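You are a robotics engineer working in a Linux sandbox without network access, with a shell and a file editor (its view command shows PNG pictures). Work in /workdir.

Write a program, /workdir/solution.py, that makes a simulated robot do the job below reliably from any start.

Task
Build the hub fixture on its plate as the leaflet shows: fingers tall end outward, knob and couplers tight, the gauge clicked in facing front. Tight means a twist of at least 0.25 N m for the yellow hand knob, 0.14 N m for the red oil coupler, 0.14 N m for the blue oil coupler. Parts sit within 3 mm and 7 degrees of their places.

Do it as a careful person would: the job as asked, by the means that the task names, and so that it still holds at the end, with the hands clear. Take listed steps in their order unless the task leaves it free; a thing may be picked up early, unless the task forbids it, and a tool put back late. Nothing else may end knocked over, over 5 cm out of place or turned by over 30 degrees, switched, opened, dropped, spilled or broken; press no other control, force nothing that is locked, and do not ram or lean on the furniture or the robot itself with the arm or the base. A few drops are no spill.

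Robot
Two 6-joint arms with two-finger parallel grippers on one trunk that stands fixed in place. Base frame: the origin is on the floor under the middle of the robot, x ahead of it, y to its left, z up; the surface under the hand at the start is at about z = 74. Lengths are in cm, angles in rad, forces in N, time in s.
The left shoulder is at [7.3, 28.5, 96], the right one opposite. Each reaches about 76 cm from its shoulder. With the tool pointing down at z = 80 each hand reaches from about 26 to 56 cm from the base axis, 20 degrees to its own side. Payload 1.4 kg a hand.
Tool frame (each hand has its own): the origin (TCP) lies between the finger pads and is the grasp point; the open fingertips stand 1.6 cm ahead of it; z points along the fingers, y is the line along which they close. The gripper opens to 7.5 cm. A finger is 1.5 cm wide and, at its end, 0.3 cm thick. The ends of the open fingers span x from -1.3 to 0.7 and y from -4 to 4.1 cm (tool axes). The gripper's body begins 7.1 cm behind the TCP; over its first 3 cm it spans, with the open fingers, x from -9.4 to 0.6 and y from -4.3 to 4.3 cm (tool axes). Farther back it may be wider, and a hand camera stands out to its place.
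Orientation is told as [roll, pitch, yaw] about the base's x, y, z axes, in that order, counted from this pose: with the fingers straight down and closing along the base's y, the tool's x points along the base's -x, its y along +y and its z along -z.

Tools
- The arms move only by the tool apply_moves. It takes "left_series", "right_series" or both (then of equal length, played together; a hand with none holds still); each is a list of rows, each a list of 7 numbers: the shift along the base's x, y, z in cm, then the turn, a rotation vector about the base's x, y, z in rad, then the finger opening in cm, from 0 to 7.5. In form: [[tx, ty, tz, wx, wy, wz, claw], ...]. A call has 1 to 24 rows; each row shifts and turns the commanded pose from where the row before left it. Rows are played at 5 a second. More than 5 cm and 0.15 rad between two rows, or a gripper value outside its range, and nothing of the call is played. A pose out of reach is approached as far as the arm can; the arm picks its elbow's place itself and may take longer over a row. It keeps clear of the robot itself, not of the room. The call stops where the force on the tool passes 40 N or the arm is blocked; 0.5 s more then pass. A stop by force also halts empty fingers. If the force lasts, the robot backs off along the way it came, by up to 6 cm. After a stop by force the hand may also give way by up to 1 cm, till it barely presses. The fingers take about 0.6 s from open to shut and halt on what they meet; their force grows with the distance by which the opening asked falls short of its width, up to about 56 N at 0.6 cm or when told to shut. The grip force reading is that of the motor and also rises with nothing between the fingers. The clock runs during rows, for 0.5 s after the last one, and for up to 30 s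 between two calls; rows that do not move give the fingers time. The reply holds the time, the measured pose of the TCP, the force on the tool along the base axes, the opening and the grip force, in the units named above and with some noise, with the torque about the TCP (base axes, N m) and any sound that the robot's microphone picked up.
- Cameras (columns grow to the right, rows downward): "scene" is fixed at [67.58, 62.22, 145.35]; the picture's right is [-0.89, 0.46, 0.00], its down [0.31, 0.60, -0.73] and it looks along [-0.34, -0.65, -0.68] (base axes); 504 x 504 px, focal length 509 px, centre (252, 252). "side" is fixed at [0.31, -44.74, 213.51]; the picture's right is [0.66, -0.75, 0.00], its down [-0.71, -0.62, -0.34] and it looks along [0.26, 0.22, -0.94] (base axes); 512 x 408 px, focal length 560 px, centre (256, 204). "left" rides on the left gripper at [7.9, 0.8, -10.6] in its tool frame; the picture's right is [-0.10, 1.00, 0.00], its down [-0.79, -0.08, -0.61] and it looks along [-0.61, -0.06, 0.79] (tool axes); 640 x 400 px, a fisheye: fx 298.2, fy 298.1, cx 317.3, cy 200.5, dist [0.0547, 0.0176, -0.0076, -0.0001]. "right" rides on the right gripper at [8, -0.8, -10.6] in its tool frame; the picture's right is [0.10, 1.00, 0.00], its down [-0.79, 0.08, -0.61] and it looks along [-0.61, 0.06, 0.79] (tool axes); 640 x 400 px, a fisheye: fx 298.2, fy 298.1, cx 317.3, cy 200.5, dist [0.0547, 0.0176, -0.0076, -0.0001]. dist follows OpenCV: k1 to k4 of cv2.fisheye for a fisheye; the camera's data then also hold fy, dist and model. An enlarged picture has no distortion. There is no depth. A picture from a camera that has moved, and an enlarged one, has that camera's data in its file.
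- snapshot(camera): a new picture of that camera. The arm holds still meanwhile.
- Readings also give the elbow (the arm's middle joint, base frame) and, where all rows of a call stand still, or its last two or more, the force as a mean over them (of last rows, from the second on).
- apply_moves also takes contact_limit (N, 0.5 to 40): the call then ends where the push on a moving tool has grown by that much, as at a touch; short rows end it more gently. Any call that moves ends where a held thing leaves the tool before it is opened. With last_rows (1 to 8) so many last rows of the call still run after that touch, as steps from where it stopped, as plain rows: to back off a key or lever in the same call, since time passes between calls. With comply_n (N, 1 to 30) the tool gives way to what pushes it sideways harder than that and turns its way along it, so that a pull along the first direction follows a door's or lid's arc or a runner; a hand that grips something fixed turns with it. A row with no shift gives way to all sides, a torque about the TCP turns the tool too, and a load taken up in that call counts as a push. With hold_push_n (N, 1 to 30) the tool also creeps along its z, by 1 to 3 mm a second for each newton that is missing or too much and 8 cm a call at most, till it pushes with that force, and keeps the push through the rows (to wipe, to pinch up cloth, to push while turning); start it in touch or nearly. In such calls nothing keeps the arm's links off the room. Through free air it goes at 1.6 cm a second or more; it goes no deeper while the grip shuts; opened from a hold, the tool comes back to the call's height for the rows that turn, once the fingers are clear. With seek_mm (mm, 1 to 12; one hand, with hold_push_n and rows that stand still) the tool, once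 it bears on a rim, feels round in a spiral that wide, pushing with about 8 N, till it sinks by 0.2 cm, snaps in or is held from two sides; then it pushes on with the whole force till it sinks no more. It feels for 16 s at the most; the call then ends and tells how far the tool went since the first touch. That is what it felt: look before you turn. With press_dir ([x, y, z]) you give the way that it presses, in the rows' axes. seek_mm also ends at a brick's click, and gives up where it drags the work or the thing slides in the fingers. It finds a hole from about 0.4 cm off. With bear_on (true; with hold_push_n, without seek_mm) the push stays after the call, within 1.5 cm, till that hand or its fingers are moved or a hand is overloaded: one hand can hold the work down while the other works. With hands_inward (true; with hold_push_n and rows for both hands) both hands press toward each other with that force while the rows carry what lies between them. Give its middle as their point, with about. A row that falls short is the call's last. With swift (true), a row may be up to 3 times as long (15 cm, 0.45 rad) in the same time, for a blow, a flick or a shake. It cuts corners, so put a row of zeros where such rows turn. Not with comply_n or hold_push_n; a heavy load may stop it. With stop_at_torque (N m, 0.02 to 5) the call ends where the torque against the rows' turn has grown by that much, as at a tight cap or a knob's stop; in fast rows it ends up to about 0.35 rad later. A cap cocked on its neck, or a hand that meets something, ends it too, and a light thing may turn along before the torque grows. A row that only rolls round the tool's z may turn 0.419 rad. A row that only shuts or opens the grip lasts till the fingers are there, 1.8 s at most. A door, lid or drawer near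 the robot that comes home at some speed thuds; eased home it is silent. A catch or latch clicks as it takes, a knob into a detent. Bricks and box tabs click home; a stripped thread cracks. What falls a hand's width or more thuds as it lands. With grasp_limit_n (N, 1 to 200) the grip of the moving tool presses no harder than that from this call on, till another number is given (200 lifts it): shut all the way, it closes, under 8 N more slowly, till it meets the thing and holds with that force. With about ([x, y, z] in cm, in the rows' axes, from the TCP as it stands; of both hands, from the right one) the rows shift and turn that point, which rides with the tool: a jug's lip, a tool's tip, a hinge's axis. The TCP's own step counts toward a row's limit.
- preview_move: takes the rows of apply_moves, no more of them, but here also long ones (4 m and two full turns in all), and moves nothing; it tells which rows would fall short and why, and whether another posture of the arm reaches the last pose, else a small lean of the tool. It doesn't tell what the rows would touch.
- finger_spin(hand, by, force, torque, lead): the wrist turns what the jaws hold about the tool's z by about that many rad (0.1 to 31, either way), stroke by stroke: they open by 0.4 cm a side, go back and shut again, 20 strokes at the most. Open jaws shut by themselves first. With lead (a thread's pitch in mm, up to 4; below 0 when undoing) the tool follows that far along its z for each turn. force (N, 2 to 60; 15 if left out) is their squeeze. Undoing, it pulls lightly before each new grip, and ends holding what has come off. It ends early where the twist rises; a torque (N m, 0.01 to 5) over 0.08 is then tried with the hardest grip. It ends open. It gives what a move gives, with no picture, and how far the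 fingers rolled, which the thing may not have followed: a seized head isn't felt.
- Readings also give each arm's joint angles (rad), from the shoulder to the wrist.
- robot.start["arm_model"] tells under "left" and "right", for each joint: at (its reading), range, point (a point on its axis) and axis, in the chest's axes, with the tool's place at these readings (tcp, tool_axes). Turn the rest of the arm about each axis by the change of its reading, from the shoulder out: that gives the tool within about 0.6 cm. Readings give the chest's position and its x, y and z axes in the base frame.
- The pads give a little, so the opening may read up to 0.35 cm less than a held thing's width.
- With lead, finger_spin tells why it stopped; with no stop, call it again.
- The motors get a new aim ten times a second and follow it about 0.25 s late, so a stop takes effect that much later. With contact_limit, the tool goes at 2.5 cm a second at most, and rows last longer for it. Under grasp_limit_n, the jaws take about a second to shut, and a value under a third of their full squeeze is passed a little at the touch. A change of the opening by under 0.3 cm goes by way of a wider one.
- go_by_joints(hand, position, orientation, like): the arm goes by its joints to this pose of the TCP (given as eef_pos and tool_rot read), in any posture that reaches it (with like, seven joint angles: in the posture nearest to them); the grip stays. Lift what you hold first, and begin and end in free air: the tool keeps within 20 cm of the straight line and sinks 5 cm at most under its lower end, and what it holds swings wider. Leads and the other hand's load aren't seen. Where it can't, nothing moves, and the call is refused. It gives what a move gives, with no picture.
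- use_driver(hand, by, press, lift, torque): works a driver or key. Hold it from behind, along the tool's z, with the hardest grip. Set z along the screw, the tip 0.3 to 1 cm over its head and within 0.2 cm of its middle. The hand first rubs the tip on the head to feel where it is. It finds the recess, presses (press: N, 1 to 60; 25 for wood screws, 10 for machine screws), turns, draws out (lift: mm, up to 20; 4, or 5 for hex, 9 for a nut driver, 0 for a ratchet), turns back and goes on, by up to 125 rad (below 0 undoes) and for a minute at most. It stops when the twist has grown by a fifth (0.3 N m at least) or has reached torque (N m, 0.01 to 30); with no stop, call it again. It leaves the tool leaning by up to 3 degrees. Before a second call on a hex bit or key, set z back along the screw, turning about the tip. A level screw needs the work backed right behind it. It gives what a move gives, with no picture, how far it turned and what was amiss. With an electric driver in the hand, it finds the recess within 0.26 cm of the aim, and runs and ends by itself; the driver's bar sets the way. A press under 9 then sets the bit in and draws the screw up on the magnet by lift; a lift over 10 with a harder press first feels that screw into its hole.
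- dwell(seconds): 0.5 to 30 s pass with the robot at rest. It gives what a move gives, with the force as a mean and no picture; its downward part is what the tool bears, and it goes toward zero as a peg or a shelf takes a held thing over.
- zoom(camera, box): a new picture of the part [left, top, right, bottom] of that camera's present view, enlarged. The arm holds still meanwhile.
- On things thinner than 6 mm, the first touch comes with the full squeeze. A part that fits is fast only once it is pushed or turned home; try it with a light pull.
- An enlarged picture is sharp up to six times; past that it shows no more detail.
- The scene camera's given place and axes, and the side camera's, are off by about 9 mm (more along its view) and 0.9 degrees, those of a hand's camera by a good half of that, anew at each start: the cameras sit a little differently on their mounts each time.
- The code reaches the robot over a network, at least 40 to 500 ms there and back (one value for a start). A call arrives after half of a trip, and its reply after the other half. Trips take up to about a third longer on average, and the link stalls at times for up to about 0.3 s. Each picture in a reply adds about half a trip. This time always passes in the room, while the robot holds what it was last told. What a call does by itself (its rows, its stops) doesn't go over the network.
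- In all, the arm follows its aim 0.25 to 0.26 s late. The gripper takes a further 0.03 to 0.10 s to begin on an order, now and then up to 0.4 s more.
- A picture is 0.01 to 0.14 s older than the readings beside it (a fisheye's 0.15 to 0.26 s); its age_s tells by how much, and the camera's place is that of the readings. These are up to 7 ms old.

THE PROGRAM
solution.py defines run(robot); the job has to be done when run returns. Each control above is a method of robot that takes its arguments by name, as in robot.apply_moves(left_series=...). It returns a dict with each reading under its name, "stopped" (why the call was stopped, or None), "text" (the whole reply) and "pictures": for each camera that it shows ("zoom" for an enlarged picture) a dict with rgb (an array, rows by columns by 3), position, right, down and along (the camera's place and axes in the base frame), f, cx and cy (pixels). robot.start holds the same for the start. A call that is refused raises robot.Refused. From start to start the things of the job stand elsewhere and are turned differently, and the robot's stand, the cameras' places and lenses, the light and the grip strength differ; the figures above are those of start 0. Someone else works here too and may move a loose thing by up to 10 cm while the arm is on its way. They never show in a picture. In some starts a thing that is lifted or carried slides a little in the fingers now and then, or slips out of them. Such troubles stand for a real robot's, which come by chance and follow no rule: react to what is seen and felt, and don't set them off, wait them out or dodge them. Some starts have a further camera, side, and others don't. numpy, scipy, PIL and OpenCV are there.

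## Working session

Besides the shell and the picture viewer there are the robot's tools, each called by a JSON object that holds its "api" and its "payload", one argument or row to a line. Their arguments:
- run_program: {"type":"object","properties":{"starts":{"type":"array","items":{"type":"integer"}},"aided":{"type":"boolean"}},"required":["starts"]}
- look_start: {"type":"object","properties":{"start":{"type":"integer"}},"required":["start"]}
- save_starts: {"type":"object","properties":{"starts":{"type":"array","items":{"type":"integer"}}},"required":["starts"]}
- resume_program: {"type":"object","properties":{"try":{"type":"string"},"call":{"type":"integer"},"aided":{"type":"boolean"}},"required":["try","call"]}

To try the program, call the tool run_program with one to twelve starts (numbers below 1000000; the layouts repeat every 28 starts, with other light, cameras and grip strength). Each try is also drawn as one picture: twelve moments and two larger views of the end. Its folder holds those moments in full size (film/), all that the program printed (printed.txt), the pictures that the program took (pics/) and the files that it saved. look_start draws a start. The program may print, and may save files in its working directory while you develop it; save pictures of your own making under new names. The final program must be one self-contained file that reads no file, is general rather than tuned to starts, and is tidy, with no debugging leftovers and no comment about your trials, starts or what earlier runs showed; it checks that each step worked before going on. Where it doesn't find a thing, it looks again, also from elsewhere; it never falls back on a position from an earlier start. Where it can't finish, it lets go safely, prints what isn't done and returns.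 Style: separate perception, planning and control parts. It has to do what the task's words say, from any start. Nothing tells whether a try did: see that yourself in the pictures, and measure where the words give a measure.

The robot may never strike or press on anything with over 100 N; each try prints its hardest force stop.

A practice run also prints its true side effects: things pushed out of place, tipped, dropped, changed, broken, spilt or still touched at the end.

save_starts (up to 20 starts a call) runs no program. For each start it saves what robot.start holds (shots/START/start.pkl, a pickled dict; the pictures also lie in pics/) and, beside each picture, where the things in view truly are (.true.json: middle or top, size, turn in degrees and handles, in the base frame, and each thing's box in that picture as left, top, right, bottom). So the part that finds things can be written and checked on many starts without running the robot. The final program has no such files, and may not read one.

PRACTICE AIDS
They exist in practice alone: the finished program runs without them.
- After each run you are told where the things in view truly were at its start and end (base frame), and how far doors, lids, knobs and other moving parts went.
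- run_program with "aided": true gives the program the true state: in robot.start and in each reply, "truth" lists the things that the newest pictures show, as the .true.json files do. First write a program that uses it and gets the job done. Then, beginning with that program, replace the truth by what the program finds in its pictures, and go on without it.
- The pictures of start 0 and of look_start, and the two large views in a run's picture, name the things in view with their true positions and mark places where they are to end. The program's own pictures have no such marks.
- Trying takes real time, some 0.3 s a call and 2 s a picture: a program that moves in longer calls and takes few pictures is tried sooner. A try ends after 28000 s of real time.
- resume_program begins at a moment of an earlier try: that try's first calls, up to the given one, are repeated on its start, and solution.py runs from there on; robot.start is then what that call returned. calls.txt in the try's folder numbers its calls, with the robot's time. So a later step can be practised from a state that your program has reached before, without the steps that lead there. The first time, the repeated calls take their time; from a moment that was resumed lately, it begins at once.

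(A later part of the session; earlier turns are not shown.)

```bash
cd /workdir && cat src/e_scene.py src/f_finding.py
```

```text
# =============================================================================
# The scene as far as it is known
# =============================================================================

class Thing:
    """A shape at its place in the room.

    A part also has a kind and a history: whether it has just been confirmed from above, the grips that have failed
    on it, the tool poses that did not get round it, and the spots where it was put down.
    """

    def __init__(self, shape, frame, kind=None):
        self.shape, self.kind, self.fitted, self.confirmed = shape, kind, False, False
        self.failed, self.blocked, self.landings = [], [], []
        self.move(frame)

    def distrust(self, grip, tool):
        """What it costs to try again something like that which has failed."""
        return (0.8 * sum(np.abs(failed - grip.tool).max() < 0.3 for failed in self.failed)
                + 1.0 * sum(abs(blocked[:3, 1] @ tool[:3, 1]) > 0.85 and np.linalg.norm((blocked - tool)[:3, 3]) < 4
                            for blocked in self.blocked))

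    def move(self, frame):
        corners = carry(frame, self.shape.corners)
        self.frame, self.back, self.low, self.high = frame, inverse(frame), corners.min(axis=0), corners.max(axis=0)

    @property
    def middle(self):
        return (self.low + self.high) / 2


class Scene:
    def __init__(self):
        self.fixed, self.parts = {"stand": Thing(STAND, np.eye(4))}, []

    @property
    def plate(self):
        return self.fixed["plate"].frame

    def set_plate(self, frame):
        """Put the plate at this pose, and the things around it where they belong on the bench."""
        self.fixed["plate"] = Thing(PLATE, frame)
        for name, (shape, x, y) in BENCH_PLAN.items():
            self.fixed[name] = Thing(shape, frame @ pose((x, y, -PLATE_THICKNESS)))

    def things(self, skip=()):
        return [thing for thing in [*self.fixed.values(), *self.parts] if thing not in skip]

    def assembly(self, frame):
        """The plate and the fitted parts as one shape in this frame, and the things that do not belong to it."""
        shape, members = Shape(1.0), [self.fixed["plate"]] + [part for part in self.parts if part.fitted]
        for member in members:
            shape.add(member.shape, inverse(frame) @ member.frame)
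        return shape, self.outlines(members + [self.fixed["stand"]])

    def grown(self, last):
        """The fixed things, and the fixture as it will be when the last part of this kind is due."""
        scene, kinds = Scene(), list(SEATS)
        scene.fixed = self.fixed
        scene.parts = [Thing(kind.shape, seat) for kind in kinds[:kinds.index(last) + 1]
                       for seat in self.plate @ SEATS[kind]][:-1]
        return scene

    def open_seats(self, kind):
        taken = [part.frame[:3, 3] for part in self.parts if part.kind is kind and part.fitted]
        return [seat for seat in self.plate @ SEATS[kind]
                if all(np.linalg.norm(seat[:3, 3] - place) > 1 for place in taken)]

    def level_at(self, view, pixel):
        """The height of the flat surface on which a part rests that shows at this pixel."""
        others = [part for part in self.parts if part.kind is not BODY or not part.fitted]
        others += [self.fixed["stand"], self.fixed["leaflet"]]
        for level in TABLE_Z + np.array([PLATE_THICKNESS + MANIFOLD_HEIGHT, PLATE_THICKNESS + DISC_HEIGHT, RACK_HEIGHT, 1.5]):
            below = view.on_level(pixel, level + 0.7) - 0.8 * UP
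            if self.room(below[None], np.zeros(1), others) < 0:
                return level
        return TABLE_Z

    def spitted(self, frame):
        """How far a part in this pose must rise to come well off the stud; zero if it is not on it."""
        x, y, z = carry(inverse(self.plate), frame[:3, 3])
        return STUD_HEIGHT + 1.5 - z if math.hypot(x, y) < 1.5 else 0.0

    def rack_seat(self, name):
        return self.fixed["rack"].frame @ pose((0, RACK_SEATS[name], RACK_HEIGHT))

    def loose(self, kind):
        return [part for part in self.parts if part.kind is kind and not part.fitted]

    def room(self, points, wanted, skip=(), enough=2.0):
        """The least distance from the points to anything, less what each wants; at most enough."""
        columns, things = np.ascontiguousarray(points.T), self.things(skip)
        low, high = (columns - wanted).min(axis=1), (columns + wanted).max(axis=1)
        room = min(enough, low[2] - TABLE_Z)
        lows, highs = np.array([thing.low for thing in things]), np.array([thing.high for thing in things])
        for thing in itertools.compress(things, np.maximum(lows - high, low - highs).max(axis=1) < room):
            near = outside_box(columns, thing.low, thing.high) < wanted + room
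            if near.any():
                room = thing.shape.room(thing.back[:3, :3] @ columns[:, near] + thing.back[:3, 3:], wanted[near], room)
        return room

    def outlines(self, skip=()):
        return [(thing.shape, thing.frame) for thing in self.things(skip)]

    def on_table(self, points, margin):
        local = carry(inverse(self.plate), points)[..., :2]
        return ((local > TABLE_SPAN[0] + margin) & (local < TABLE_SPAN[1] - margin)).all(axis=-1)

    def screens(self, view, point, skip=(), width=3.0):
        """The things that may stand between a camera and what lies within width of a point."""
        eye = view.frame[:3, 3]
        line = np.linspace(point, eye, 25)
        return [(thing.shape, thing.frame) for thing in self.things([*skip, self.fixed["stand"]])
                if np.maximum(thing.low - line, line - thing.high).max(axis=1).min() < width]

    def has_place_for(self, kind, frame):
        core = carry(frame, kind.balance + 0.6 * (kind.skin - kind.balance))
        return self.room(core, np.zeros(len(core))) > 0

    def admit(self, part):
        """Take in a part unless something else is in its place."""
        if self.has_place_for(part.kind, part.frame):
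            self.parts.append(part)

    def hidden(self, eye, points, skip=(), margin=0.1):
        hidden = np.zeros(len(points), bool)
        for thing in self.things(skip):
            hidden |= thing.shape.hides(carry(thing.back, eye), carry(thing.back, points), margin)
        return hidden


# =============================================================================
# Perception: finding the plate and the parts
# =============================================================================

def table_hues(view, earlier):
    """The table's colour in this camera, if the picture shows enough of it."""
    hues = view.hues[:, ::3, ::3]
    teal = (hues[0] > 0.18) & (np.abs(hues[1]) < 0.3) & (hues[2] > 3.8)
    return np.median(hues[:, teal], axis=1) if teal.mean() > 0.2 else earlier


def find_plate(view):
    """Fit the plate where a grey patch of its size lies amid the table's colour; gives the best fit."""
    step, best = 0.5, Fit(None)
    grid = np.stack(np.meshgrid(np.arange(10, 90, step), np.arange(-60, 50, step), indexing="ij"), axis=-1)
    pixels = view.project(np.dstack([grid, np.full(grid.shape[:2], TABLE_Z + PLATE_THICKNESS)]))
    paint = np.where(view.cover([], 3), 0, view.paint("steel") - view.paint("table"))
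    plan = view.sample(paint.astype(np.float32), pixels) * view.inside(pixels)
    inner, outer = (cv2.boxFilter(plan, -1, (round(width / step), round(depth / step)), normalize=False)
                    for depth, width in ((17, 26), (24, 33)))
    scores = 2 * inner - outer
    middle = grid[np.unravel_index(scores.argmax(), scores.shape)]
    for yaw in (0, -0.1, 0.1):
        guess = upright(*middle, TABLE_Z + PLATE_THICKNESS, yaw) @ pose((0, 4, 0))
        fit = fit_shape(view, PLATE, slide_shape(view, PLATE, guess, 2.5)[0], [2, 2, 2, 0.06, 0.06, 0.1],
                        (16, 12, 8, 4, 3))
        best = max(best, fit, key=lambda fit: fit.support)
    return best


def measure_mount(view, tool):
    """Learn from the gripper's fingers in the picture how the camera sits on the hand."""
    view.screens, linkage = [], view.linkage
    fit = fit_shape(view, finger_outline(view.gap), tool, [0.6] * 3 + [0.008] * 3, (40, 24, 16, 8, 4, 3))
    note(view, "mount", [(finger_outline(view.gap), fit.frame)], fit.support)  #D
    if fit.support > 0.6:
        mount = inverse(fit.frame) @ view.frame
        slopes = np.stack([twist_of(mount @ twist(-step) @ inverse(mount)) for step in 1e-4 * np.eye(6)], 1) / 1e-4
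        linkage.mount_seen = twist_of(inverse(linkage.told_mount) @ mount)
        linkage.mount_information = 0.3 * slopes.T @ fit.information @ slopes


def stiffness_in(frame, spreads):
    """A prior for a twist in this frame, from spreads along and about the axes that the frame is given in."""
    axes = np.kron(np.eye(2), frame[:3, :3])
    return axes.T @ np.diag(np.array(spreads) ** -2.0) @ axes


def level_stiffness(frame, shift, height, lean, yaw):
    return stiffness_in(frame, [shift, shift, height, lean, lean, yaw])


def reaches_for(view, point, distance):
    """How far in pixels to look for edges, round by round, when a shape may be off by the distance."""
    return [reach for reach in (48, 24, 12, 6) if reach < distance * view.scale_at(point)] + [4, 3]


def shown_share(view, kind, frame, others):
    """How much of a part's upper half neither the hand nor the other things hide."""
    points = carry(inverse(view.frame) @ frame, kind.skin[kind.skin[:, 2] >= kind.middle[2]])
    return np.mean(view.inside(view.pixels(points)) & ~view.screened(points, others, 0.0))


def fit_held(view, kind, held, ray, others=()):
    """Fit a part between the pads.

    It may sit farther along the ray on which it was seen, have slid down, or have swung about the line of closing.
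    """
    tool, best, most = view.linkage.tool(view.joints), None, -np.inf
    stiffness = stiffness_in(held, [1, 1, 1, 0.006, 0.025, 0.01])
    doubts = np.vstack([0.06 * np.eye(3), 0.1 * (tool @ held)[2, :3], 0.35 * ray @ held[:3, :3]])
    stiffness[:3, :3] = np.linalg.inv(doubts.T @ doubts)
    starts = [(0, deep) for deep in (0, 0.35, -0.35, 0.7)] + [(slide, 0) for slide in (0.2, -0.2, 0.4, -0.4, 0.65, 0.9)]
    for swing in (0, -0.15, 0.15, -0.3, 0.3, -0.5, 0.5, -0.7, 0.7):
        for slide, deep in starts:
            prior = shifted(tool @ turned(held, about_y(swing), TIP), -slide * UP)
            fit = fit_shape(view, kind.shape, shifted(prior, deep * tool[:3, :3] @ ray), stiffness, others=others, prior=prior)
            worth = fit.support - 0.12 * abs(slide) - 0.1 * abs(deep) - 0.15 * bool(swing)
            if worth > most:
                best, most = fit, worth
        if most > 0.6:
            break
    return best


def fit_resting(view, kind, frame, level, others):
    """Fit a part that is near this pose and rests on a level, which settles how far it is from the camera."""
    ray = unit(frame[:3, 3] - view.frame[:3, 3])
    prior = shifted(frame, (level - carry(frame, kind.skin)[:, 2].min()) * ray / min(ray[2], -0.2))
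    fits = [fit_shape(view, kind.shape, shifted(prior, shift * unit(ray * (1, 1, 0))),
                      level_stiffness(prior, 0.3, 0.02, 0.01, 0.015), (6, 4, 3), others, prior)
            for shift in (0, -0.25, 0.25, -0.5, 0.5)]
    return max(fits, key=lambda fit: fit.support - 0.1 * np.linalg.norm((fit.frame - prior)[:3, 3]))


def fit_cocked(view, kind, seat, others):
    """Fit a part that has not sunk squarely into its seat."""
    best = Fit(seat)
    for about, degrees in itertools.product((about_y, about_x), (8, -8, 16, -16, 24, -24)):
        guess = seat @ pose(0.5 * UP, about(degrees * DEG)) @ pose(-0.5 * UP)
        guess = shifted(guess, (seat[2, 3] - carry(guess, kind.skin)[:, 2].min()) * UP)
        fit = fit_shape(view, kind.shape, guess, level_stiffness(guess, 0.12, 0.2, 0.05, 0.03),
                        reaches_for(view, seat[:3, 3], 0.45), others)
        best = max(best, fit, key=lambda fit: fit.support * (fit.count > 20))
    return best


def lookalikes(scene, colour, skip=()):
    """The known things that may show this colour."""
    vivid = colour in ("yellow", "red", "blue", "pink")
    return [(thing.shape, thing.frame) for thing in scene.things(skip) if not vivid or thing is scene.fixed.get("leaflet")
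            or thing.kind and colour in (thing.kind.colour, {GAUGE: "yellow", FINGER: "pink"}.get(thing.kind))]


def unexplained(view, scene, colour, skip=()):
    """The paint of a colour, undecided where the hand or a known thing that may have this colour is."""
    margin = round(max(3, 0.35 * view.scale_at(view.on_level(view.centre, TABLE_Z))))
    return np.where(view.cover(lookalikes(scene, colour, skip), margin), np.float32(0.5), view.paint(colour))


Match = collections.namedtuple("Match", "score support kind frame seen")
NO_MATCH = Match(0.0, 0.0, None, None, None)
SURE = 0.56


def by_score(match):
    return match.score


def credible(match):
    """Whether a match will do for a part that is expected there."""
    return match.score > SURE - 0.06 or match.support > 0.6


def match_part(view, scene, kind, guesses, radius, paint, skip=(), give=0.08):
    """Fit the best few of the guessed resting poses, and judge them by edges and colour from 0 to 1.

    The camera is never quite as high as it is read, so the part may be seen over or under its rest by about give.
    """
    others = scene.screens(view, guesses[0][:3, 3], skip, kind.radius + radius)
    slid = sorted((slide_shape(view, kind.shape, guess, radius, others, True, paint, kind.coloured(guess))
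                   for guess in guesses), key=lambda entry: -entry[1])
    best, reaches = NO_MATCH, reaches_for(view, guesses[0][:3, 3], 0.45)
    telling = (paint != 0.5).astype(np.float32)
    for guess, _ in slid[:4]:
        spin = 0.001 if kind.period == ROUND and abs(guess[2, 2]) > 0.99 else 0.15
        fit = fit_shape(view, kind.shape, guess, level_stiffness(guess, 0.3 + give, give, 0.003, spin), reaches, others)
        shown = min(1.0, fit.count / (0.3 * len(kind.shape.points)))
        (inside, around), decided = (filling(view, image, kind.coloured(fit.frame))[:, 0] for image in (paint, telling))
        score = shown * (fit.support + inside - around) / (1 + max(0.2, decided.mean()))
        rest = shifted(fit.frame, (guess - fit.frame)[2, 3] * UP)
        best = max(best, Match(score, shown * fit.support, kind, rest, fit.frame), key=by_score)
    spin = turn_by_holes(view, best.seen) if best.kind is BODY else None
    return best if spin is None else best._replace(frame=best.frame @ spin, seen=best.seen @ spin)


def rematch(view, scene, part):
    """Match a known part near where it was."""
    paint = unexplained(view, scene, part.kind.colour, [part])
    return match_part(view, scene, part.kind, [part.frame], 1.3, paint, [part], 0.25)


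def match_anew(view, scene, part, match):
    """This match of a known part, or a clearly better one that finds it turned or fallen."""
    if match.score > 0.78:
        return match
    other = identify(view, scene, view.project(part.middle), [part.kind], [part])
    log("  other", match.score, other.score, lean_of(other.frame) / DEG if other.kind else 0)  #D
    return other if other.score > match.score + (0.02 if rests_alike(other, part) else 0.08) else match


def rests_alike(match, part):
    return match.kind is not None and match.frame[2, :3] @ part.frame[2, :3] > 0.95


def hole_at(view, frame, hole):
    """How much darker a spot of the body's top is than what is round it, and the radius of the dark patch."""
    radii, angles = np.arange(0.025, 0.9, 0.05), np.arange(24) * 15 * DEG
    rings = np.dstack([hole + radii[:, None, None] * np.c_[np.cos(angles), np.sin(angles)], np.full((18, 24), DISC_HEIGHT)])
    points, eye = carry(inverse(view.frame) @ frame, rings), carry(inverse(frame), view.frame[:3, 3])
    pixels = view.pixels(points)
    if (not view.inside(pixels).all() or view.screened(points[-1]).any()
            or BODY.shape.hides(eye, rings[-1] + 0.15 * UP, 0.1).any()):
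        return None
    reds = view.sample(view.tone, pixels)[..., 0]
    around, core = np.median(reds[-2:]), np.median(reds[4:8])
    return around - core, 0.4 + 0.05 * (reds[8:15] < (around + core) / 2).mean(axis=1).sum()


def turn_by_holes(view, frame):
    """The body's pockets look alike after each eighth of a turn; its wide dowel holes and its pin holes tell which."""
    def evidence(candidate):
        holes = zip((1, 1, -1, -1), (hole_at(view, candidate, hole) for hole in DOWEL_HOLES + PIN_HOLES))
        return sum(0.3 + sign * (hole[1] - 0.54) if hole[0] > 0.12 else -0.3 for sign, hole in holes if hole)

    spins = [upright(0, 0, 0, eighths * 45 * DEG) for eighths in (0, 1, -1, 2)]
    log("holes", [round(float(evidence(frame @ spin)), 3) for spin in spins])  #D
    return max(spins, key=lambda spin: evidence(frame @ spin) + 0.04 * (spin is spins[0]))


def rests_at(view, scene, pixel, kind, standing):
    """The resting poses of a kind whose middle shows at the pixel."""
    if standing and kind.name in RACK_SEATS:
        seat = scene.rack_seat(kind.name)
        if np.linalg.norm(view.on_level(pixel, carry(seat, kind.middle)[2]) - carry(seat, kind.middle)) < 2.5:
            return [seat]
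    level = scene.level_at(view, pixel)
    return [shifted(rest, (*view.on_level(pixel, level + carry(rest, kind.middle)[2])[:2], level))
            for rest in kind.rests(standing)]


def seeds(view, scene, colour, free, reach):
    """The innermost pixel and the area in cm2 of each patch of a colour in the free part of the picture."""
    paint = (view.paint(colour) > 0.7) & free
    _, labels, stats, _ = cv2.connectedComponentsWithStats(paint.astype(np.uint8))
    depth = cv2.distanceTransform(np.pad(paint, 1).astype(np.uint8), cv2.DIST_L2, 3)[1:-1, 1:-1]
    for index in np.flatnonzero(stats[1:, cv2.CC_STAT_AREA] >= 12) + 1:
        left, top, width, height, area = stats[index]
        window = np.s_[top:top + height, left:left + width]
        inner = np.where(labels[window] == index, depth[window], 0)
        rows, columns = np.nonzero(inner >= 0.8 * inner.max())
        pixel = np.array([left + columns[len(rows) // 2], top + rows[len(rows) // 2]], float)
        point = view.on_level(pixel, TABLE_Z + 2)
        if (inner.max() > 1.5 and view.inside(pixel, 6) and scene.on_table(point, 0.3)
                and np.linalg.norm(point - view.frame[:3, 3]) < reach):
            yield pixel, area / view.scale_at(point) ** 2


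def identify(view, scene, pixel, kinds, skip=()):
    """The kind and the resting pose that explain the patch at this pixel best."""
    paint, best = unexplained(view, scene, kinds[0].colour, skip), NO_MATCH
    for standing, kind in itertools.product((True, False), kinds):
        if standing or best.score < 0.78:
            rests = rests_at(view, scene, pixel, kind, standing)
            match = match_part(view, scene, kind, rests, 0.6 * kind.radius + 1.0, paint, skip)
            best = max(best, match._replace(score=match.score - 0.05 * (not standing)), key=by_score)
    return best


def strange_patches(view, scene, kinds, reach):
    """Patches within reach of the camera that nothing known explains, each with the kinds that it may be of."""
    for colour in ("yellow", "red", "blue", "mauve", "black", "steel"):
        telltale = "pink" if colour == "mauve" else colour
        if any(kind.colour == colour for kind in kinds):
            free = ~view.cover(lookalikes(scene, telltale), 4)
            for pixel, area in sorted(seeds(view, scene, telltale, free, reach), key=lambda seed: -seed[1]):
                if not view.cover(lookalikes(scene, telltale), 3)[int(pixel[1]), int(pixel[0])]:
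                    yield pixel, [kind for kind in kinds if kind.colour == colour
                                  and 0.25 * kind.radius ** 2 < area < 5 * kind.radius * max(kind.radius, kind.height)]


def find_leaflet(views, scene):
    """The leaflet's pose, from where behind the plate no view shows bare table."""
    step = 0.5
    grid = np.stack(np.meshgrid(np.arange(0, 50, step), np.arange(-60, 60, step), indexing="ij"), axis=-1)
    points = carry(scene.plate, np.dstack([grid, np.full(grid.shape[:2], -PLATE_THICKNESS)]))
    bare = np.zeros(grid.shape[:2], np.float32)
    for view in views:
        pixels = view.project(points)
        near = view.inside(pixels) & (np.linalg.norm(points - view.frame[:3, 3], axis=2) < 60)
        bare += near * view.sample(view.paint("table"), pixels)
        view.forget()
    bare, best = np.minimum(bare / 2, 1), (-np.inf, None)
    rim = np.array([(0, y, -1, 0) for y in range(-20, 21)]
                   + [(x, 20.5 * sign, 0, sign) for x in range(1, 14) for sign in (1, -1)])
    spots = grid[16:60, 60:180].reshape(-1, 2)
    for yaw in np.arange(-24, 25, 2) * DEG:
        inner, outer = ((spots[:, None] + (rim[:, :2] + side * rim[:, 2:]) @ about_z(yaw)[:2, :2].T - grid[0, 0]) / step
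                        for side in (-0.8, 0.8))
        scores = (View.sample(bare, outer[..., ::-1]) - View.sample(bare, inner[..., ::-1])).mean(axis=1)
        best = max(best, (scores.max(), upright(*spots[scores.argmax()], -PLATE_THICKNESS, yaw)),
                   key=lambda entry: entry[0])
    log("leaflet", best[0], best[1][:2, 3], yaw_of(best[1]) / DEG)  #D
    return scene.plate @ best[1] if best[0] > 0.4 else None
```

```bash
cd /workdir && cat src/g_planning.py src/h_grasps.py
```

```text
# =============================================================================
# Planning: postures, routes and viewpoints
# =============================================================================

CAMERA_TILT = 37.6 * DEG
SELF_MARGIN = 0.6
PARKED = np.array([-0.35, -0.25, 1.7, 1.35, 1.57, 0.0])


def tool_pose(position, yaw, tilt=0.0):
    """Fingers down, their back toward yaw, their tips swung that way by tilt."""
    return pose(position, about_z(yaw) @ about_y(-tilt) @ TOOL_DOWN)


def posture_room(scene, linkage, joints, gap, load=None, skip=(), enough=2.0):
    """The room that is left around the arm, the hand and its load (points in the tool frame).

    The robot also keeps a margin to its own stand, and goes by its readings for that.
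    """
    tool = linkage.tool(joints)
    points, wanted = hand_skin(round(gap * 2 + 0.49) / 2)
    room = scene.room((tool[:3, :3] @ points.T + tool[:3, 3:]).T, wanted, skip, enough)
    if tool[0, 3] < STAND_EDGE + 18:
        told = linkage.told_pose(joints)
        room = STAND.room(told[:3, :3] @ points.T + told[:3, 3:], np.full(len(points), SELF_MARGIN), room)
    if load is not None:
        room = scene.room(carry(tool, load), np.zeros(len(load)), skip, room)
    limbs = linkage.limbs(joints)
    return scene.room(limbs, np.full(len(limbs), 5.0), skip, room)


def joint_line(start, end, step=0.1):
    return list(np.linspace(start, end, 1 + max(1, math.ceil(np.abs(end - start).max() / step)))[1:])


def plan_route(scene, linkage, start, goal, gap, load=None, skip=()):
    """A joint path that rises as far as it must to keep clear of everything; else the one with most room."""
    def raised(joints, height):
        tool = linkage.tool(joints)
        inward = unit((linkage.shoulder - tool[:3, 3]) * (1, 1, 0))
        for share in (0, 0.2, 0.4, 0.7):
            higher = linkage.joints(shifted(tool, height * (UP + share * inward)))
            if linkage.margin(higher) > 0.03:
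                return higher
        return np.clip(joints - (0, height / 50, 0, 0, 0, 0), JOINT_LOW, JOINT_HIGH)

    def room(joints):
        return posture_room(scene, linkage, joints, gap, load, skip, 2.5)

    wanted, best = min(2.5, room(start), room(goal)) - 0.2, (-np.inf, None)
    for height in (0, 4, 8, 13, 19):
        corners = [start, raised(start, height), raised(goal, height), goal] if height else [start, goal]
        path = sum((joint_line(*leg) for leg in zip(corners, corners[1:])), [])
        least = min(room(joints) for before, after in zip([start] + path, path)
                    for joints in ((before + after) / 2, after))
        if least >= wanted:
            return path
        best = max(best, (least, path), key=lambda entry: entry[0])
    return best[1]


def plan_view(scene, linkage, target, distance, elevation, swing, gap=OPEN, skip=()):
    """Joints for a clear look at the target: as nearly as may be from this elevation and this far off the arm's heading."""
    heading = math.atan2(*(target - linkage.shoulder)[1::-1])
    choices = itertools.product(np.arange(-12, 13) * 15 * DEG, np.arange(35, 106, 10) * DEG, (1.0, 1.25, 0.85))
    for turn_by, rise, scale in sorted(choices, key=lambda choice: abs(choice[0] - swing)
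                                       + 2.5 * abs(choice[1] - elevation) + 2 * abs(choice[2] - 1)):
        azimuth = heading + turn_by
        eye = target + scale * distance * about_z(azimuth) @ (-math.cos(rise), 0, math.sin(rise))
        tool = tool_pose((0, 0, 0), azimuth, math.pi / 2 - rise - CAMERA_TILT + 20 * DEG)
        tool = shifted(tool, eye - carry(tool, linkage.mount[:3, 3]))
        joints = linkage.joints(tool)
        if (linkage.margin(joints) > 0.08 and joints[2] > linkage.straightest and tool[2, 3] > TABLE_Z + 10
                and np.linalg.norm((tool[:3, 3] - linkage.shoulder)[:2]) > 20
                and not scene.hidden(eye, target[None], skip)[0]
                and posture_room(scene, linkage, joints, gap, enough=2.5) >= 2.5):
            return joints
    return None


# =============================================================================
# Planning: how to hold a part on its way
# =============================================================================

PAD = np.array([(0.5, 0, 1.8), (0.1, 0, 1.8), (-1.3, 0, 0.84), (-3.05, 0, -1.13), (0.55, 0, -1.13)])
TILTS = np.array([-38, -34, -28, -20, -10, 0, 8, 16, 24, 29, 32, 35, 38, 42, 46, 50, 55, 61]) * DEG
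HOVER = 5.5
SHORT_END = (0, 0.72, 2.5)
EARLY = 0.4

Grip = collections.namedtuple("Grip", "tool across cost")
Hold = collections.namedtuple("Hold", "arm grip site frame opening cost")
Move = collections.namedtuple("Move", "cost take leave")
NO_MOVE = Move(np.inf, None, None)


def by_cost(entry):
    return entry.cost


def pad_on(point, yaw, tilt):
    """The tool pose at which the lower end of the pads has the height of the point and lies around it."""
    frame = tool_pose((0, 0, 0), 0, tilt)
    x, _, z = carry(frame, PAD).T
    level = z.min() + 0.6
    crossings = [x[a] + (x[b] - x[a]) * (level - z[a]) / (z[b] - z[a])
                 for a, b in zip(range(5), (1, 2, 3, 4, 0)) if (z[a] < level) != (z[b] < level)]
    return upright(*point, yaw) @ shifted(frame, (-np.mean(crossings), 0, -z.min()))


def stands(frame):
    return frame[2, 2] > 0.9


def standing_grips(kind):
    """The ways to take a part that stands, as tool poses in the part's own frame."""
    step = {ROUND: FULL, FULL: 90 * DEG, math.pi: 15 * DEG}.get(kind.period, kind.period)
    for index, yaw in enumerate(np.arange(0, kind.period or 1, step)):
        across = index % 2 if kind.period == FULL else 0
        for (x, z, cost), tilt in itertools.product([SHORT_END] if kind is FINGER and across else kind.purchases, TILTS):
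            yield Grip(pad_on((x, 0, z), yaw, tilt), across, cost)


def fallen_grips(kind, frame):
    """The ways to take a part that lies or leans in this pose, each judged by how much of its sides the pads cover."""
    ground = carry(frame, kind.shape.corners)[:, 2].min()
    for across, sign in itertools.product((0, 1) if kind.period == FULL else (0,), (1, -1)):
        way, face = sign * frame[:3, :3] @ CLOSINGS[across], carry(frame, kind.face(across))
        yaw, middle = math.atan2(-way[0], way[1]), face.mean(axis=0)
        depth = max(-1.0, ground + 0.17 - middle[2])
        for shift, tilt in itertools.product(np.arange(-5, 6) * 0.35, TILTS) if abs(way[2]) < 0.75 else ():
            tool = upright(*middle, yaw) @ pose(rotation=about_x(math.asin(way[2]))) @ pad_on((shift, 0, depth), 0, tilt)
            spots = carry(inverse(tool), face)
            inside = (np.cross(np.roll(PAD, 1, axis=0) - PAD, spots[:, None] - PAD)[..., 1] > 0).all(axis=1)
            covered = min(1.0, inside.sum() / min(len(face), 140))
            if covered > 0.33:
                yield Grip(inverse(frame) @ tool, across, 1.5 * (1 - covered))


def grips(kind, frame):
    return standing_grips(kind) if stands(frame) else fallen_grips(kind, frame)


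def posture_cost(linkage, tool, least=0.04):
    """How ill a pose suits the arm; infinite if a joint comes nearer to its end than the least margin."""
    joints = linkage.joints(tool)
    margin = linkage.margin(joints)
    if margin < least:
        return np.inf
    stretch = 3 * max(0, 1.0 - joints[2]) + 10 * max(0, linkage.straightest - joints[2])
    return 4 * max(0, 0.25 - margin) + stretch + 0.15 * abs(joints[5]) + 0.3 * abs(joints[4] - 1.57)


class Site:
    """A place where a part is taken or left, with the poses that will do there and what each costs.

    A finger may be taken a little askew. Light parts may be let go early, to slide the last bit into their seats.
    A bold hand may seem to brush its neighbours, and may tip a slim part sideways as it takes it.
    """

    def __init__(self, scene, kind, frame, part=None, seat=False, bold=False):
        self.scene, self.kind, self.frame, self.part, self.seat = scene, kind, frame, part, seat
        self.leeway = (0.15 if seat else 0.3) if bold else 0.03
        self.rise, self.care = (max(4, RIMS[kind][0] + 2.5), 1.0) if seat else (max(HOVER, scene.spitted(frame)), 0.3)
        self.skip = [part] + [other for other in scene.loose(kind)
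                              if not part and np.linalg.norm((other.frame - frame)[:3, 3]) < 2]
        self.screwed = seat and kind in TIGHT
        spins = np.arange(0, FULL, 15 * DEG if self.screwed else kind.period or 15 * DEG) if abs(frame[2, 2]) > 0.9 else [0]
        self.variants = [(frame @ upright(0, 0, 0, spin), 0.0) for spin in spins]
        if kind.flips and not stands(frame):
            self.variants.append((frame @ pose(2 * kind.middle, about_y(math.pi)), 0.0))
        if seat and not self.screwed and kind not in (BODY, GAUGE):
            self.variants += [(shifted(variant, EARLY * UP), 0.7) for variant, _ in self.variants]
        if kind is FINGER and seat:
            self.variants += [(frame @ pose(max(EARLY, 0.045 * abs(roll)) * UP, about_x(roll * DEG)), 0.6 + 0.25 * abs(roll))
                              for roll in (-3, 3, -6, 6, -9, 9, -12, 12, -15, 15)]
        elif kind is FINGER and part and stands(frame):
            self.variants = [(frame @ pose(0.01 * abs(roll) * UP, about_z(yaw * DEG) @ about_x(roll * DEG)),
                              0.07 * abs(yaw) + 0.2 * abs(roll))
                             for yaw, roll in itertools.product((0, -10, 10, -20, 20), (0, -6, 6))]
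        if bold and part and stands(frame) and kind.widths[0] < 2:
            self.variants += [(variant @ turned(pose(0.01 * abs(roll) * UP), about_x(roll * DEG), 0.75 * kind.height * UP),
                               cost + 0.1 * abs(roll)) for variant, cost in self.variants if cost < 1
                              for roll in (-12, 12, -22, 22)]

    def way(self, tool):
        """The hand's way off the site for each cm of height: out from under the stand as far as the pads' plane allows."""
        out = np.array([np.clip(STAND_EDGE + self.kind.radius + 4 - self.frame[0, 3], 0, 6) / self.rise, 0, 0])
        return UP + (out - (out @ tool[:3, 1]) * tool[:3, 1]) * (1, 1, 0)

    def hold(self, arm, grip, limit=np.inf):
        """The best way for this arm to stand here with this grip, if there is one that costs less than the limit."""
        ranked, best, width = [], None, self.kind.widths[grip.across]
        points, wanted = hand_skin(round(width + 0.5))
        for frame, cost in self.variants:
            tool = frame @ grip.tool
            tilt = math.acos(min(1.0, -tool[2, 2]))
            cost += grip.cost + self.care * (0.8 * tilt + 3 * max(0, tilt - 0.6))
            cost += self.part.distrust(grip, tool) if self.part and cost < limit else 0
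            if (tilt < (0.8 if self.screwed else 1.16) and cost < limit
                    and (points @ tool[2, :3] - wanted).min() + tool[2, 3] > TABLE_Z - 0.1):
                ranked.append((cost + posture_cost(arm.linkage, tool), frame, tool))
        for cost, frame, tool in sorted(ranked, key=lambda entry: entry[0]):
            if cost >= limit:
                break
            cost += 0.3 * posture_cost(arm.linkage, shifted(tool, self.rise * self.way(tool)), 0.0)
            cost += self.turning_cost(arm.linkage, tool, width) if self.screwed else 0
            for spare in (1.8, 1.1, 0.6) if self.part else (0.7,):
                opening = min(OPEN, width + spare)
                room = self.room(arm.linkage, tool, opening) if cost < limit else -1
                if room > -self.leeway and not self.part:
                    room = posture_room(self.scene, arm.linkage, arm.linkage.joints(tool), width, skip=self.skip,
                                        enough=room)
                total = cost + 4 * (0.25 - room) + bool(self.part) * 0.7 * (1.8 - spare)
                if room > -self.leeway and total < limit:
                    best, limit = Hold(arm, grip, self, frame, opening, total), total
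                if room >= 0.25:
                    break
        return best

    def turning_cost(self, linkage, tool, width):
        """How ill it suits the arm to swing to and fro about the part's axis."""
        cost = 0
        for angle in (-30 * DEG, 30 * DEG):
            swung = turned(tool, about_z(angle), self.frame[:3, 3])
            cost += 0.4 * posture_cost(linkage, swung)
            if cost < np.inf and posture_room(self.scene, linkage, linkage.joints(swung), width + 1.7,
                                              skip=self.skip, enough=0.1) < 0:
                return np.inf
        return cost

    def holds(self, arms):
        """The good holds here, the best first."""
        holds, limit = [], np.inf
        for grip, arm in itertools.product(sorted(grips(self.kind, self.frame), key=by_cost), arms):
            hold = self.hold(arm, grip, limit)
            if hold:
                holds.append(hold)
                limit = min(limit, hold.cost + (3.5 if stands(self.frame) else 6))
        return sorted(holds, key=by_cost)

    def room(self, linkage, tool, opening):
        """The room that the hand has on its way down to this pose."""
        room, way = 0.25, self.way(tool)
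        for height in (0, 1.2, 2.5, 4, 5.5, 8, 10, 12):
            if height <= self.rise and room > -self.leeway:
                room = posture_room(self.scene, linkage, linkage.joints(shifted(tool, height * way)), opening,
                                    skip=self.skip, enough=room)
        return room


def best_pair(holds, site, limit=np.inf):
    """The cheapest move that joins one of the holds with the same grip at another site."""
    best = NO_MOVE
    for hold in holds:
        other = site.hold(hold.arm, hold.grip, limit - hold.cost)
        if other:
            limit = hold.cost + other.cost
            best = Move(limit, hold, other) if hold.site.part else Move(limit, other, hold)
    return best


def free_spots(scene, part):
    """Places on the table, well away from everything, where the part could stand for a while."""
    grid = np.stack(np.meshgrid(np.arange(-20, 12, 2.0), np.arange(-56, 46, 2.0)), axis=-1).reshape(-1, 2)
    spots = carry(scene.plate, np.c_[grid, np.full(len(grid), -PLATE_THICKNESS)])
    room = np.full(len(spots), 9.0)
    for thing in scene.things([part]):
        room = np.minimum(room, np.linalg.norm(np.maximum(0, np.maximum(thing.low - spots, spots - thing.high))[:, :2],
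                                               axis=1))
    room -= part.kind.radius
    usable = (room > 1.3) & scene.on_table(spots, part.kind.radius + 2.5)
    return spots[usable], room[usable]


def handy_spots(scene, part, arms, near, count):
    """A few free spots, apart from each other and new to the part, that suit these arms and are not far from a point."""
    spots, room = free_spots(scene, part)
    unease = 0.6 * np.maximum(0, 4.5 - room) + 0.02 * np.linalg.norm(spots - near, axis=1)
    for landing in part.landings:
        unease += 0.8 * (np.linalg.norm((spots - landing)[:, :2], axis=1) < 7)
    for arm in arms:
        unease += 0.1 * np.abs(np.linalg.norm((spots - arm.linkage.shoulder)[:, :2], axis=1) - 40)
    for _ in range(min(count, len(spots))):
        spot = spots[unease.argmin()]
        unease[np.linalg.norm(spots - spot, axis=1) < 5] += 2
        yield spot


def plan_relay(takes, leaves, limit):
    """A move to a spot on the table from which a standing part can go on well; its cost is that of both moves."""
    best, part = NO_MOVE, takes[0].site.part
    scene, kind = takes[0].site.scene, part.kind
    for first, second in itertools.product(*({hold.arm.side: hold.arm for hold in holds}.values()
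                                             for holds in (takes, leaves))):
        fetch, bring = ([hold for hold in holds if hold.arm is arm][:5]
                        for holds, arm in ((takes, first), (leaves, second)))
        for spot in handy_spots(scene, part, (first, second), leaves[0].frame[:3, 3], 3):
            for yaw in np.arange(0, kind.period if kind.period > 1 else 0.1, 30 * DEG):
                frame = upright(*spot, yaw) @ kind.tipped(0, 0)
                down, up = (Site(scene, kind, frame, part=taken) for taken in (None, part))
                down.variants, up.variants = [[entry for entry in down.variants if not entry[1]]] * 2
                move = best_pair(fetch, down, limit - bring[0].cost)
                cost = move.cost + best_pair(bring, up, limit - move.cost).cost if move.take else np.inf
                if cost < limit:
                    best, limit = move._replace(cost=cost), cost
    return best


def landings(scene, part, arm, across):
    """Sites on the table where a part, tipped about the pads' line, may be let go to settle, the most upright first.

    One that is to lie is turned so that the arm can tip it far the next time.
    """
    kind, sites = part.kind, []
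    for spot in handy_spots(scene, part, [arm], part.middle, 2):
        heading = math.atan2(*(spot - arm.linkage.shoulder)[1::-1])
        for _, degrees, back, forth in (basin for basin in kind.basins if basin[0] == across):
            yaws = heading + (np.array([90, 270]) - 90 * across if degrees else np.arange(0, 360, 30)) * DEG
            for share in (0, -0.3, 0.3, -0.6, 0.6):
                off = share * (forth if share > 0 else -back)
                if back + 3 <= off <= forth - 3:
                    tipped = kind.tipped(across, degrees + off)
                    site = Site(scene, kind, pose(spot) @ tipped)
                    site.variants = [(upright(*spot, yaw) @ tipped, 2 * abs(share) + abs(degrees) / 20) for yaw in yaws]
                    site.skip.append(part)
                    sites.append(site)
    return sorted(sites, key=lambda site: site.variants[0][1])


def plan_righting(takes, limit):
    """A move that leaves a fallen part on the table upright, or else handier than it is."""
    best, source = NO_MOVE, takes[0].site
    for (_, across), arm in {(hold.arm.side, hold.grip.across): hold.arm for hold in takes}.items():
        holds = [hold for hold in takes if hold.arm is arm and hold.grip.across == across]
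        for site in landings(source.scene, source.part, arm, across):
            move = best_pair(holds, site, limit)
            best, limit = (move, move.cost) if move.take else (best, limit)
    return best


def plan_move(arms, parts, target, bold):
    """The best move of one of the parts to the target, or to the table first if that serves better."""
    sources = [Site(target.scene, part.kind, part.frame, part=part, bold=bold) for part in parts]
    leaves, best = target.holds(arms), NO_MOVE
    for source in sources:
        best = min(best, best_pair(leaves, source, best.cost) if stands(source.frame) else NO_MOVE, key=by_cost)
    for source in sorted(sources, key=lambda source: not stands(source.frame)) if leaves else ():
        if best.cost < leaves[0].cost + (1.5 if best.take and best.leave.site.seat else 2.5):
            break
        takes = source.holds(arms)
        if takes and stands(source.frame):
            best = min(best, plan_relay(takes, leaves, best.cost - 0.8), key=by_cost)
        elif takes and not best.take:
            best = plan_righting(takes, np.inf)
            best = min(best, best_pair(takes, target, best.cost + leaves[0].cost - 1), key=by_cost)
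    return best


def plan_rescue(arms, scene, part):
    """A move to a handier spot for a part that the grown fixture would hem in, or else no move."""
    def best_holds(scene, bold):
        return Site(scene, part.kind, part.frame, part=part, bold=bold).holds(arms)

    if (not stands(part.frame) or np.linalg.norm((part.frame - scene.plate)[:2, 3]) > 17
            or best_holds(scene.grown(part.kind), False)):
        return NO_MOVE
    takes = best_holds(scene, False) or best_holds(scene, True)
    leaves = Site(scene, part.kind, scene.open_seats(part.kind)[-1], seat=True).holds(arms)
    return plan_relay(takes, leaves, np.inf) if takes and leaves else NO_MOVE
```

```bash
cd /workdir && cat src/i_arm.py src/k_job.py
```

```text
# =============================================================================
# Control: one arm with its gripper and camera
# =============================================================================

RUN_UP = np.array([0.012, 0, 0, 0, 0.012, 0.012])
TIP = np.array([0.0, 0.0, 1.2])
DETAIL = 38.0
FRICTION_LAG = np.array([0.005, 0.013, 0.007, 0.006, 0.006, 0.005])


class Trouble(Exception):
    """A step that cannot be done as planned."""


class Stopped(Trouble):
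    """The robot has cut a call short."""


class Hopeless(Trouble):
    """A step for which no way is known at all."""


def told_tool(reply, side):
    rotation = Rotation.from_euler("xyz", reply[side + "_tool_rot"]).as_matrix() @ TOOL_DOWN
    return pose(reply[side + "_eef_pos"], rotation)


class Arm:
    """Moves an arm along joint paths, leading each joint by the lag that its friction causes."""

    def __init__(self, robot, side):
        self.robot, self.side = robot, side
        self.lens = View(robot.start["pictures"][side])
        self.linkage = Linkage(side, inverse(told_tool(robot.start, side)) @ self.lens.given)
        self._read(robot.start)
        self.opening, self.table_hues = OPEN, table_hues(self.lens, np.float32((0.42, 0.04, 4.9)))
        self.point, self.lift, self.sag, self.sounds = TIP, 0.0, np.zeros(6), 0
        self.resume()

    def _read(self, reply):
        self.reply = reply
        self.joints = self.linkage.told_joints(told_tool(reply, self.side))
        self.gap = reply[self.side + "_finger_gap"]

    @property
    def tool(self):
        return self.linkage.tool(self.joints)

    @property
    def torque(self):
        """The torque on the tool about the upright, in N m."""
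        return self.reply[self.side + "_wrist_torque"][2]

    def resume(self):
        """Go on from where the arm stands, as the robot does after it has cut a call short."""
        self.command, self.heading = self.joints.copy(), np.zeros(6)

    def _rows(self, start, end):
        """The fewest even steps between two joint commands that rows can take."""
        for count in itertools.count(1):
            aims = np.linspace(start, end, count + 1)
            tools = [self.linkage.told_pose(aim) for aim in aims]
            steps = np.array([np.r_[(after - before)[:3, 3], turn_vector(after[:3, :3] @ before[:3, :3].T)]
                              for before, after in zip(tools, tools[1:])])
            if (np.linalg.norm(steps.reshape(-1, 2, 3), axis=2) < (4.9, 0.148)).all():
                return [step + [float(self.opening)] for step in steps.tolist()], list(aims[1:])

    def play(self, commands, **options):
        """Send joint commands as rows."""
        pieces = [self._rows(start, end) for start, end in zip([self.command] + list(commands), commands)]
        rows, aims = (sum(lists, []) for lists in zip(*pieces))
        for first in range(0, len(rows), 24):
            self._read(self.robot.apply_moves(**{self.side + "_series": rows[first:first + 24]}, **options))
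            self.command = aims[min(first + 24, len(rows)) - 1]
            self.sounds += bool(self.reply.get("heard"))
            if self.reply["stopped"]:
                self.resume()
                raise Stopped(self.reply["stopped"])

    def follow(self, path, free=True, **options):
        """Go through the joint readings of the path; in free air the sag is learnt on the way."""
        if min(map(self.linkage.margin, path)) < min(0.0, self.linkage.margin(self.joints)) - 0.03:
            raise Trouble(f"a pose is out of the {self.side} arm's reach")
        commands, last = [], self.joints
        for joints in path:
            self.heading = np.where(np.abs(joints - last) > 0.001, np.sign(joints - last), self.heading)
            lead = self.linkage.give(joints, self.point, self.lift * UP) if self.lift else 0
            commands.append(np.clip(joints + self.sag + lead + FRICTION_LAG * self.heading,
                                    JOINT_LOW - (0, 0, 0.1, 0, 0, 0), JOINT_HIGH))
            last = joints
        self.play(commands + commands[-1:], **options)
        if free and np.abs(last - self.joints).max() > 0.06:
            log("  resume", last - self.joints)  #D
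            self.command, self.heading = self.joints + self.sag, np.zeros(6)
        elif free:
            sag = self.sag + 0.6 * (last - self.joints)
            self.sag = np.clip(sag, -0.04, 0.04)
            self.command = self.command + self.sag - sag

    def glide(self, *tools, step=2.0, **options):
        """Go through poses of the tool in straight lines."""
        path = []
        for start, end in zip((self.tool, *tools), tools):
            shift, swing = np.linalg.norm(twist_of(inverse(start) @ end).reshape(2, 3), axis=1)
            count = max(1, math.ceil(max(shift / step, swing / 0.1)))
            path += [self.linkage.joints(blend(start, end, (index + 1) / count)) for index in range(count)]
        self.follow(path, **options)

    def descend(self, tool, high, low=0.0, step=0.45, free=True, way=UP):
        """Come down in a straight line from high above a pose to low above it.

        The joints that stand still on the way down are first run up to their places from one side.
        """
        def above(height):
            return self.linkage.joints(shifted(tool, height * way))

        lift = max(0.0, min(0.7, tool[2, 3] + high - self.tool[2, 3]))
        path = [self.linkage.joints(shifted(self.tool, lift * way))]
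        path += [above(high) - share * RUN_UP for share in (1, 0.5, 0)]
        path += [above(height) for height in np.linspace(high, low, 1 + math.ceil((high - low) / step))[1:]]
        self.follow(path, free=free)

    def rise(self, height):
        """Go straight up, as far as the arm's reach lets it."""
        path = [self.linkage.joints(shifted(self.tool, up * UP)) for up in np.linspace(0, height, 1 + math.ceil(height))[1:]]
        least = min(0.0, self.linkage.margin(self.joints) - 0.02)
        path = list(itertools.takewhile(lambda joints: self.linkage.margin(joints) > least, path))
        if path:
            self.follow(path)

    def grip(self, opening, force=200):
        self.opening = float(np.clip(opening, 0, OPEN))
        self.play([self.command] * 3, grasp_limit_n=force)

    def _shoot(self, point, width):
        if point is None:
            return View(self.robot.snapshot(camera=self.side)["pictures"][self.side])
        whole = self.lens
        whole.frame = self.linkage.camera(self.joints)
        size = np.array([whole.width, whole.height])
        half = 0.5 * width * whole.focal[0] / np.linalg.norm(point - whole.frame[:3, 3])
        half = int(np.clip(half, 40, size.min() / 2))
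        centre = np.clip(whole.project(point), half, size - half).astype(int)
        box = [*(centre - half).tolist(), *(centre + half).tolist()]
        return View(self.robot.zoom(camera=self.side, box=box)["pictures"]["zoom"])

    def look(self, point=None, width=10.0):
        """A picture of the hand's camera, enlarged to about this width around the point if one is given.

        A picture is older than its readings, so it is taken again if they show that the arm had not come to rest.
        """
        for _ in range(4):
            view, before = self._shoot(point, width), self.tool
            self.joints = self.linkage.told_joints(view.given @ inverse(self.linkage.told_mount))
            if np.linalg.norm((self.tool - before)[:3, 3]) < 0.13:
                break
            log("  moving", (self.tool - before)[:3, 3])  #D
        self.table_hues = table_hues(view, self.table_hues)
        view.linkage, view.joints, view.gap, view.table_hues = self.linkage, self.joints, self.gap, self.table_hues
        view.locate()
        if point is not None and view.scale_at(point) > DETAIL:
            view.shrink(DETAIL / view.scale_at(point))
        return view


# =============================================================================
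# The job
# =============================================================================

BENCH_SPOTS = [(-2, 20), (12, 8), (10, 33), (-4, 40), (-18, 30), (-16, 8),
               (-16, -14), (-3, -25), (12, -17), (12, -38), (-3, -44), (-18, -38)]


class Workshop:
    """Both arms and the scene: moving about, looking and calibrating."""

    def __init__(self, robot):
        self.arms = [Arm(robot, "right"), Arm(robot, "left")]
        self.scene, self.sightings, self.views, self.busy = Scene(), [], [], None

    def travel(self, arm, goal, load=None, skip=()):
        """Take an arm through free air, with the other one out of the way."""
        if self.busy not in (None, arm):
            self.park(self.busy)
        self.busy = arm
        for _ in range(3):
            gap = max(arm.gap, arm.opening)
            arm.follow(plan_route(self.scene, arm.linkage, arm.joints, goal, gap, load, skip))
            if np.abs(arm.joints - goal).max() < 0.06:
                return
        raise Trouble(f"the {arm.side} arm does not get where it should")

    def park(self, arm):
        self.busy = None
        self.travel(arm, PARKED)
        self.busy = None

    def visit(self, arm, joints):
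        """Take an arm to a viewpoint, if there is one; gives whether it has got there."""
        if joints is None:
            return False
        try:
            self.travel(arm, joints)
        except Trouble as trouble:
            print(trouble)
            log("!!", trouble)  #D
            return False
        return True

    def note_plate(self, view, fit):
        if fit.support > 0.55 and fit.count > 200:
            self.sightings.append(Sighting(view.linkage, view.joints, inverse(view.frame) @ fit.frame, fit.information))
            plate = self.scene.plate if "plate" in self.scene.fixed else upright(
                *fit.frame[:2, 3], TABLE_Z + PLATE_THICKNESS, yaw_of(fit.frame))
            self.scene.set_plate(calibrate([arm.linkage for arm in self.arms], self.sightings, plate, 2))
            return True
        return False

    def sight_plate(self, arm):
        view = arm.look()
        self.views.append(view)
        fit = Fit(None)
        if "plate" in self.scene.fixed:
            fit = fit_shape(view, PLATE, self.scene.plate, [1] * 3 + [0.03] * 3, (16, 8, 4, 3))
        if fit.support < 0.7:
            fit = max(fit, find_plate(view), key=lambda fit: fit.support * fit.count)
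        view.forget()
        note(view, "plate", [(PLATE, fit.frame)], fit.support, fit.count)  #D
        return self.note_plate(view, fit)

    def first_sight(self, arm):
        """Look round from high above the table until the plate shows, and measure the camera's mount."""
        linkage, seen = arm.linkage, False
        for attempt, (y, x) in enumerate(itertools.product((-8, -22, 8), (40, 33, 47))):
            if "plate" in self.scene.fixed:
                joints = plan_view(self.scene, linkage, carry(self.scene.plate, (0, -4, 0.5)), 36, 60 * DEG,
                                   0.2 * attempt * (-1) ** attempt)
            else:
                joints = linkage.joints(tool_pose((x, y, 99), 0.3 * linkage.mirror, 0.25))
            if self.visit(arm, joints):
                if not linkage.mount_information.any():
                    measure_mount(arm.look(carry(arm.tool, (0, 0, -0.5)), 14), arm.tool)
                seen = self.sight_plate(arm) or seen
                if seen and linkage.mount_information.any():
                    return
        raise Trouble(f"the {arm.side} camera does not find the plate")

    def set_up(self, arm):
        """Calibrate an arm by views of the plate from all round."""
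        self.first_sight(arm)
        for distance, elevation, swing in ((32, 65, 0), (27, 75, 50), (30, 80, 105), (26, 50, 30), (25, 80, 0),
                                           (26, 50, -30), (27, 75, -50), (30, 80, -105)):
            if self.visit(arm, plan_view(self.scene, arm.linkage, carry(self.scene.plate, (0, -4, 0.5)),
                                         distance, elevation * DEG, swing * DEG)):
                self.sight_plate(arm)

    def missing(self):
        return [kind for kind, count in COUNTS.items() if sum(part.kind is kind for part in self.scene.parts) < count]

    def scan(self, arm, reach=40):
        """Zoom in on whatever this camera shows that is not known yet, and take in the parts among it."""
        scene, view, fallen = self.scene, arm.look(), []
        for pixel, kinds in strange_patches(view, scene, self.missing(), reach):
            kinds = [kind for kind in kinds if kind in self.missing()]
            point = view.on_level(pixel, scene.level_at(view, pixel) + 1.5)
            if not kinds:
                continue
            close = arm.look(point, max(9, 3.6 * max(kind.radius for kind in kinds)))
            match = identify(close, scene, close.project(point), kinds)
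            note(close, "scan", [(match.kind.shape, match.seen)] if match.kind else [], match.kind and match.kind.name, match.score)  #D
            if match.score > SURE and stands(match.frame):
                scene.admit(Thing(match.kind.shape, match.frame, match.kind))
            elif match.score > SURE - 0.06:
                fallen.append(match)
        for match in sorted(fallen, key=by_score, reverse=True):
            if match.kind in self.missing() and scene.has_place_for(match.kind, match.frame):
                self.inspect(arm, match)

    def go_above(self, arm, point, skip=()):
        """Take the arm's camera close above a point, if it can get there."""
        self.visit(arm, plan_view(self.scene, arm.linkage, point, 22, 75 * DEG, 0.0, skip=[self.scene.fixed["plate"], *skip]))

    def inspect(self, arm, match):
        """Take in what seems to be a fallen part if a look from close above bears it out."""
        kind, point = match.kind, carry(match.frame, match.kind.middle)
        self.go_above(arm, point)
        view = arm.look(point, max(12, 3.6 * kind.radius))
        match = identify(view, self.scene, view.project(point), [kind])
        note(view, "inspect", [(kind.shape, match.seen)], kind.name, match.score, match.support)  #D
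        if match.score > SURE:
            self.scene.admit(Thing(kind.shape, match.frame, kind))

    def sweep(self, spots, swing=0.0, elevation=85 * DEG):
        """Look down at spots of the bench, given in the plate's axes, while parts are missing."""
        for x, y in spots:
            target = carry(self.scene.plate, (x, y, 0.5))
            for arm in sorted(self.arms, key=lambda arm: np.linalg.norm(target - arm.linkage.shoulder)
                              - 8 * (arm is self.busy)) if self.missing() else ():
                heading = math.atan2(*(target - arm.linkage.shoulder)[1::-1])
                if self.visit(arm, plan_view(self.scene, arm.linkage, target, 30, elevation, swing - heading,
                                             skip=self.scene.things([self.scene.fixed["stand"]]))):
                    self.scan(arm)
                    break

    def survey(self):
        right, left = self.arms
        scene = self.scene
        self.park(left)
        self.set_up(right)
        self.set_up(left)
        for view in self.views:
            view.locate()
        leaflet = find_leaflet(self.views, scene)
        if leaflet is not None:
            scene.fixed["leaflet"] = Thing(LEAFLET, leaflet)
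        self.views = []
        for kind in (RED_COUPLER, BLUE_COUPLER, GAUGE):
            scene.parts.append(Thing(kind.shape, scene.rack_seat(kind.name), kind))
        self.search()

    def search(self, near=None):
        """Look for the parts that are missing: first round a point, then all over the bench, from side after side."""
        if near is not None:
            x, y = carry(inverse(self.scene.plate), near)[:2]
            self.sweep([(x, y), (x - 7, y + 9), (x + 7, y + 9), (x + 7, y - 9), (x - 7, y - 9)])
        for swing, elevation in ((0, 85), (50, 70), (-50, 70)):
            self.sweep(BENCH_SPOTS, swing * DEG, elevation * DEG)
        log("missing", [kind.name for kind in self.missing()])  #D
```

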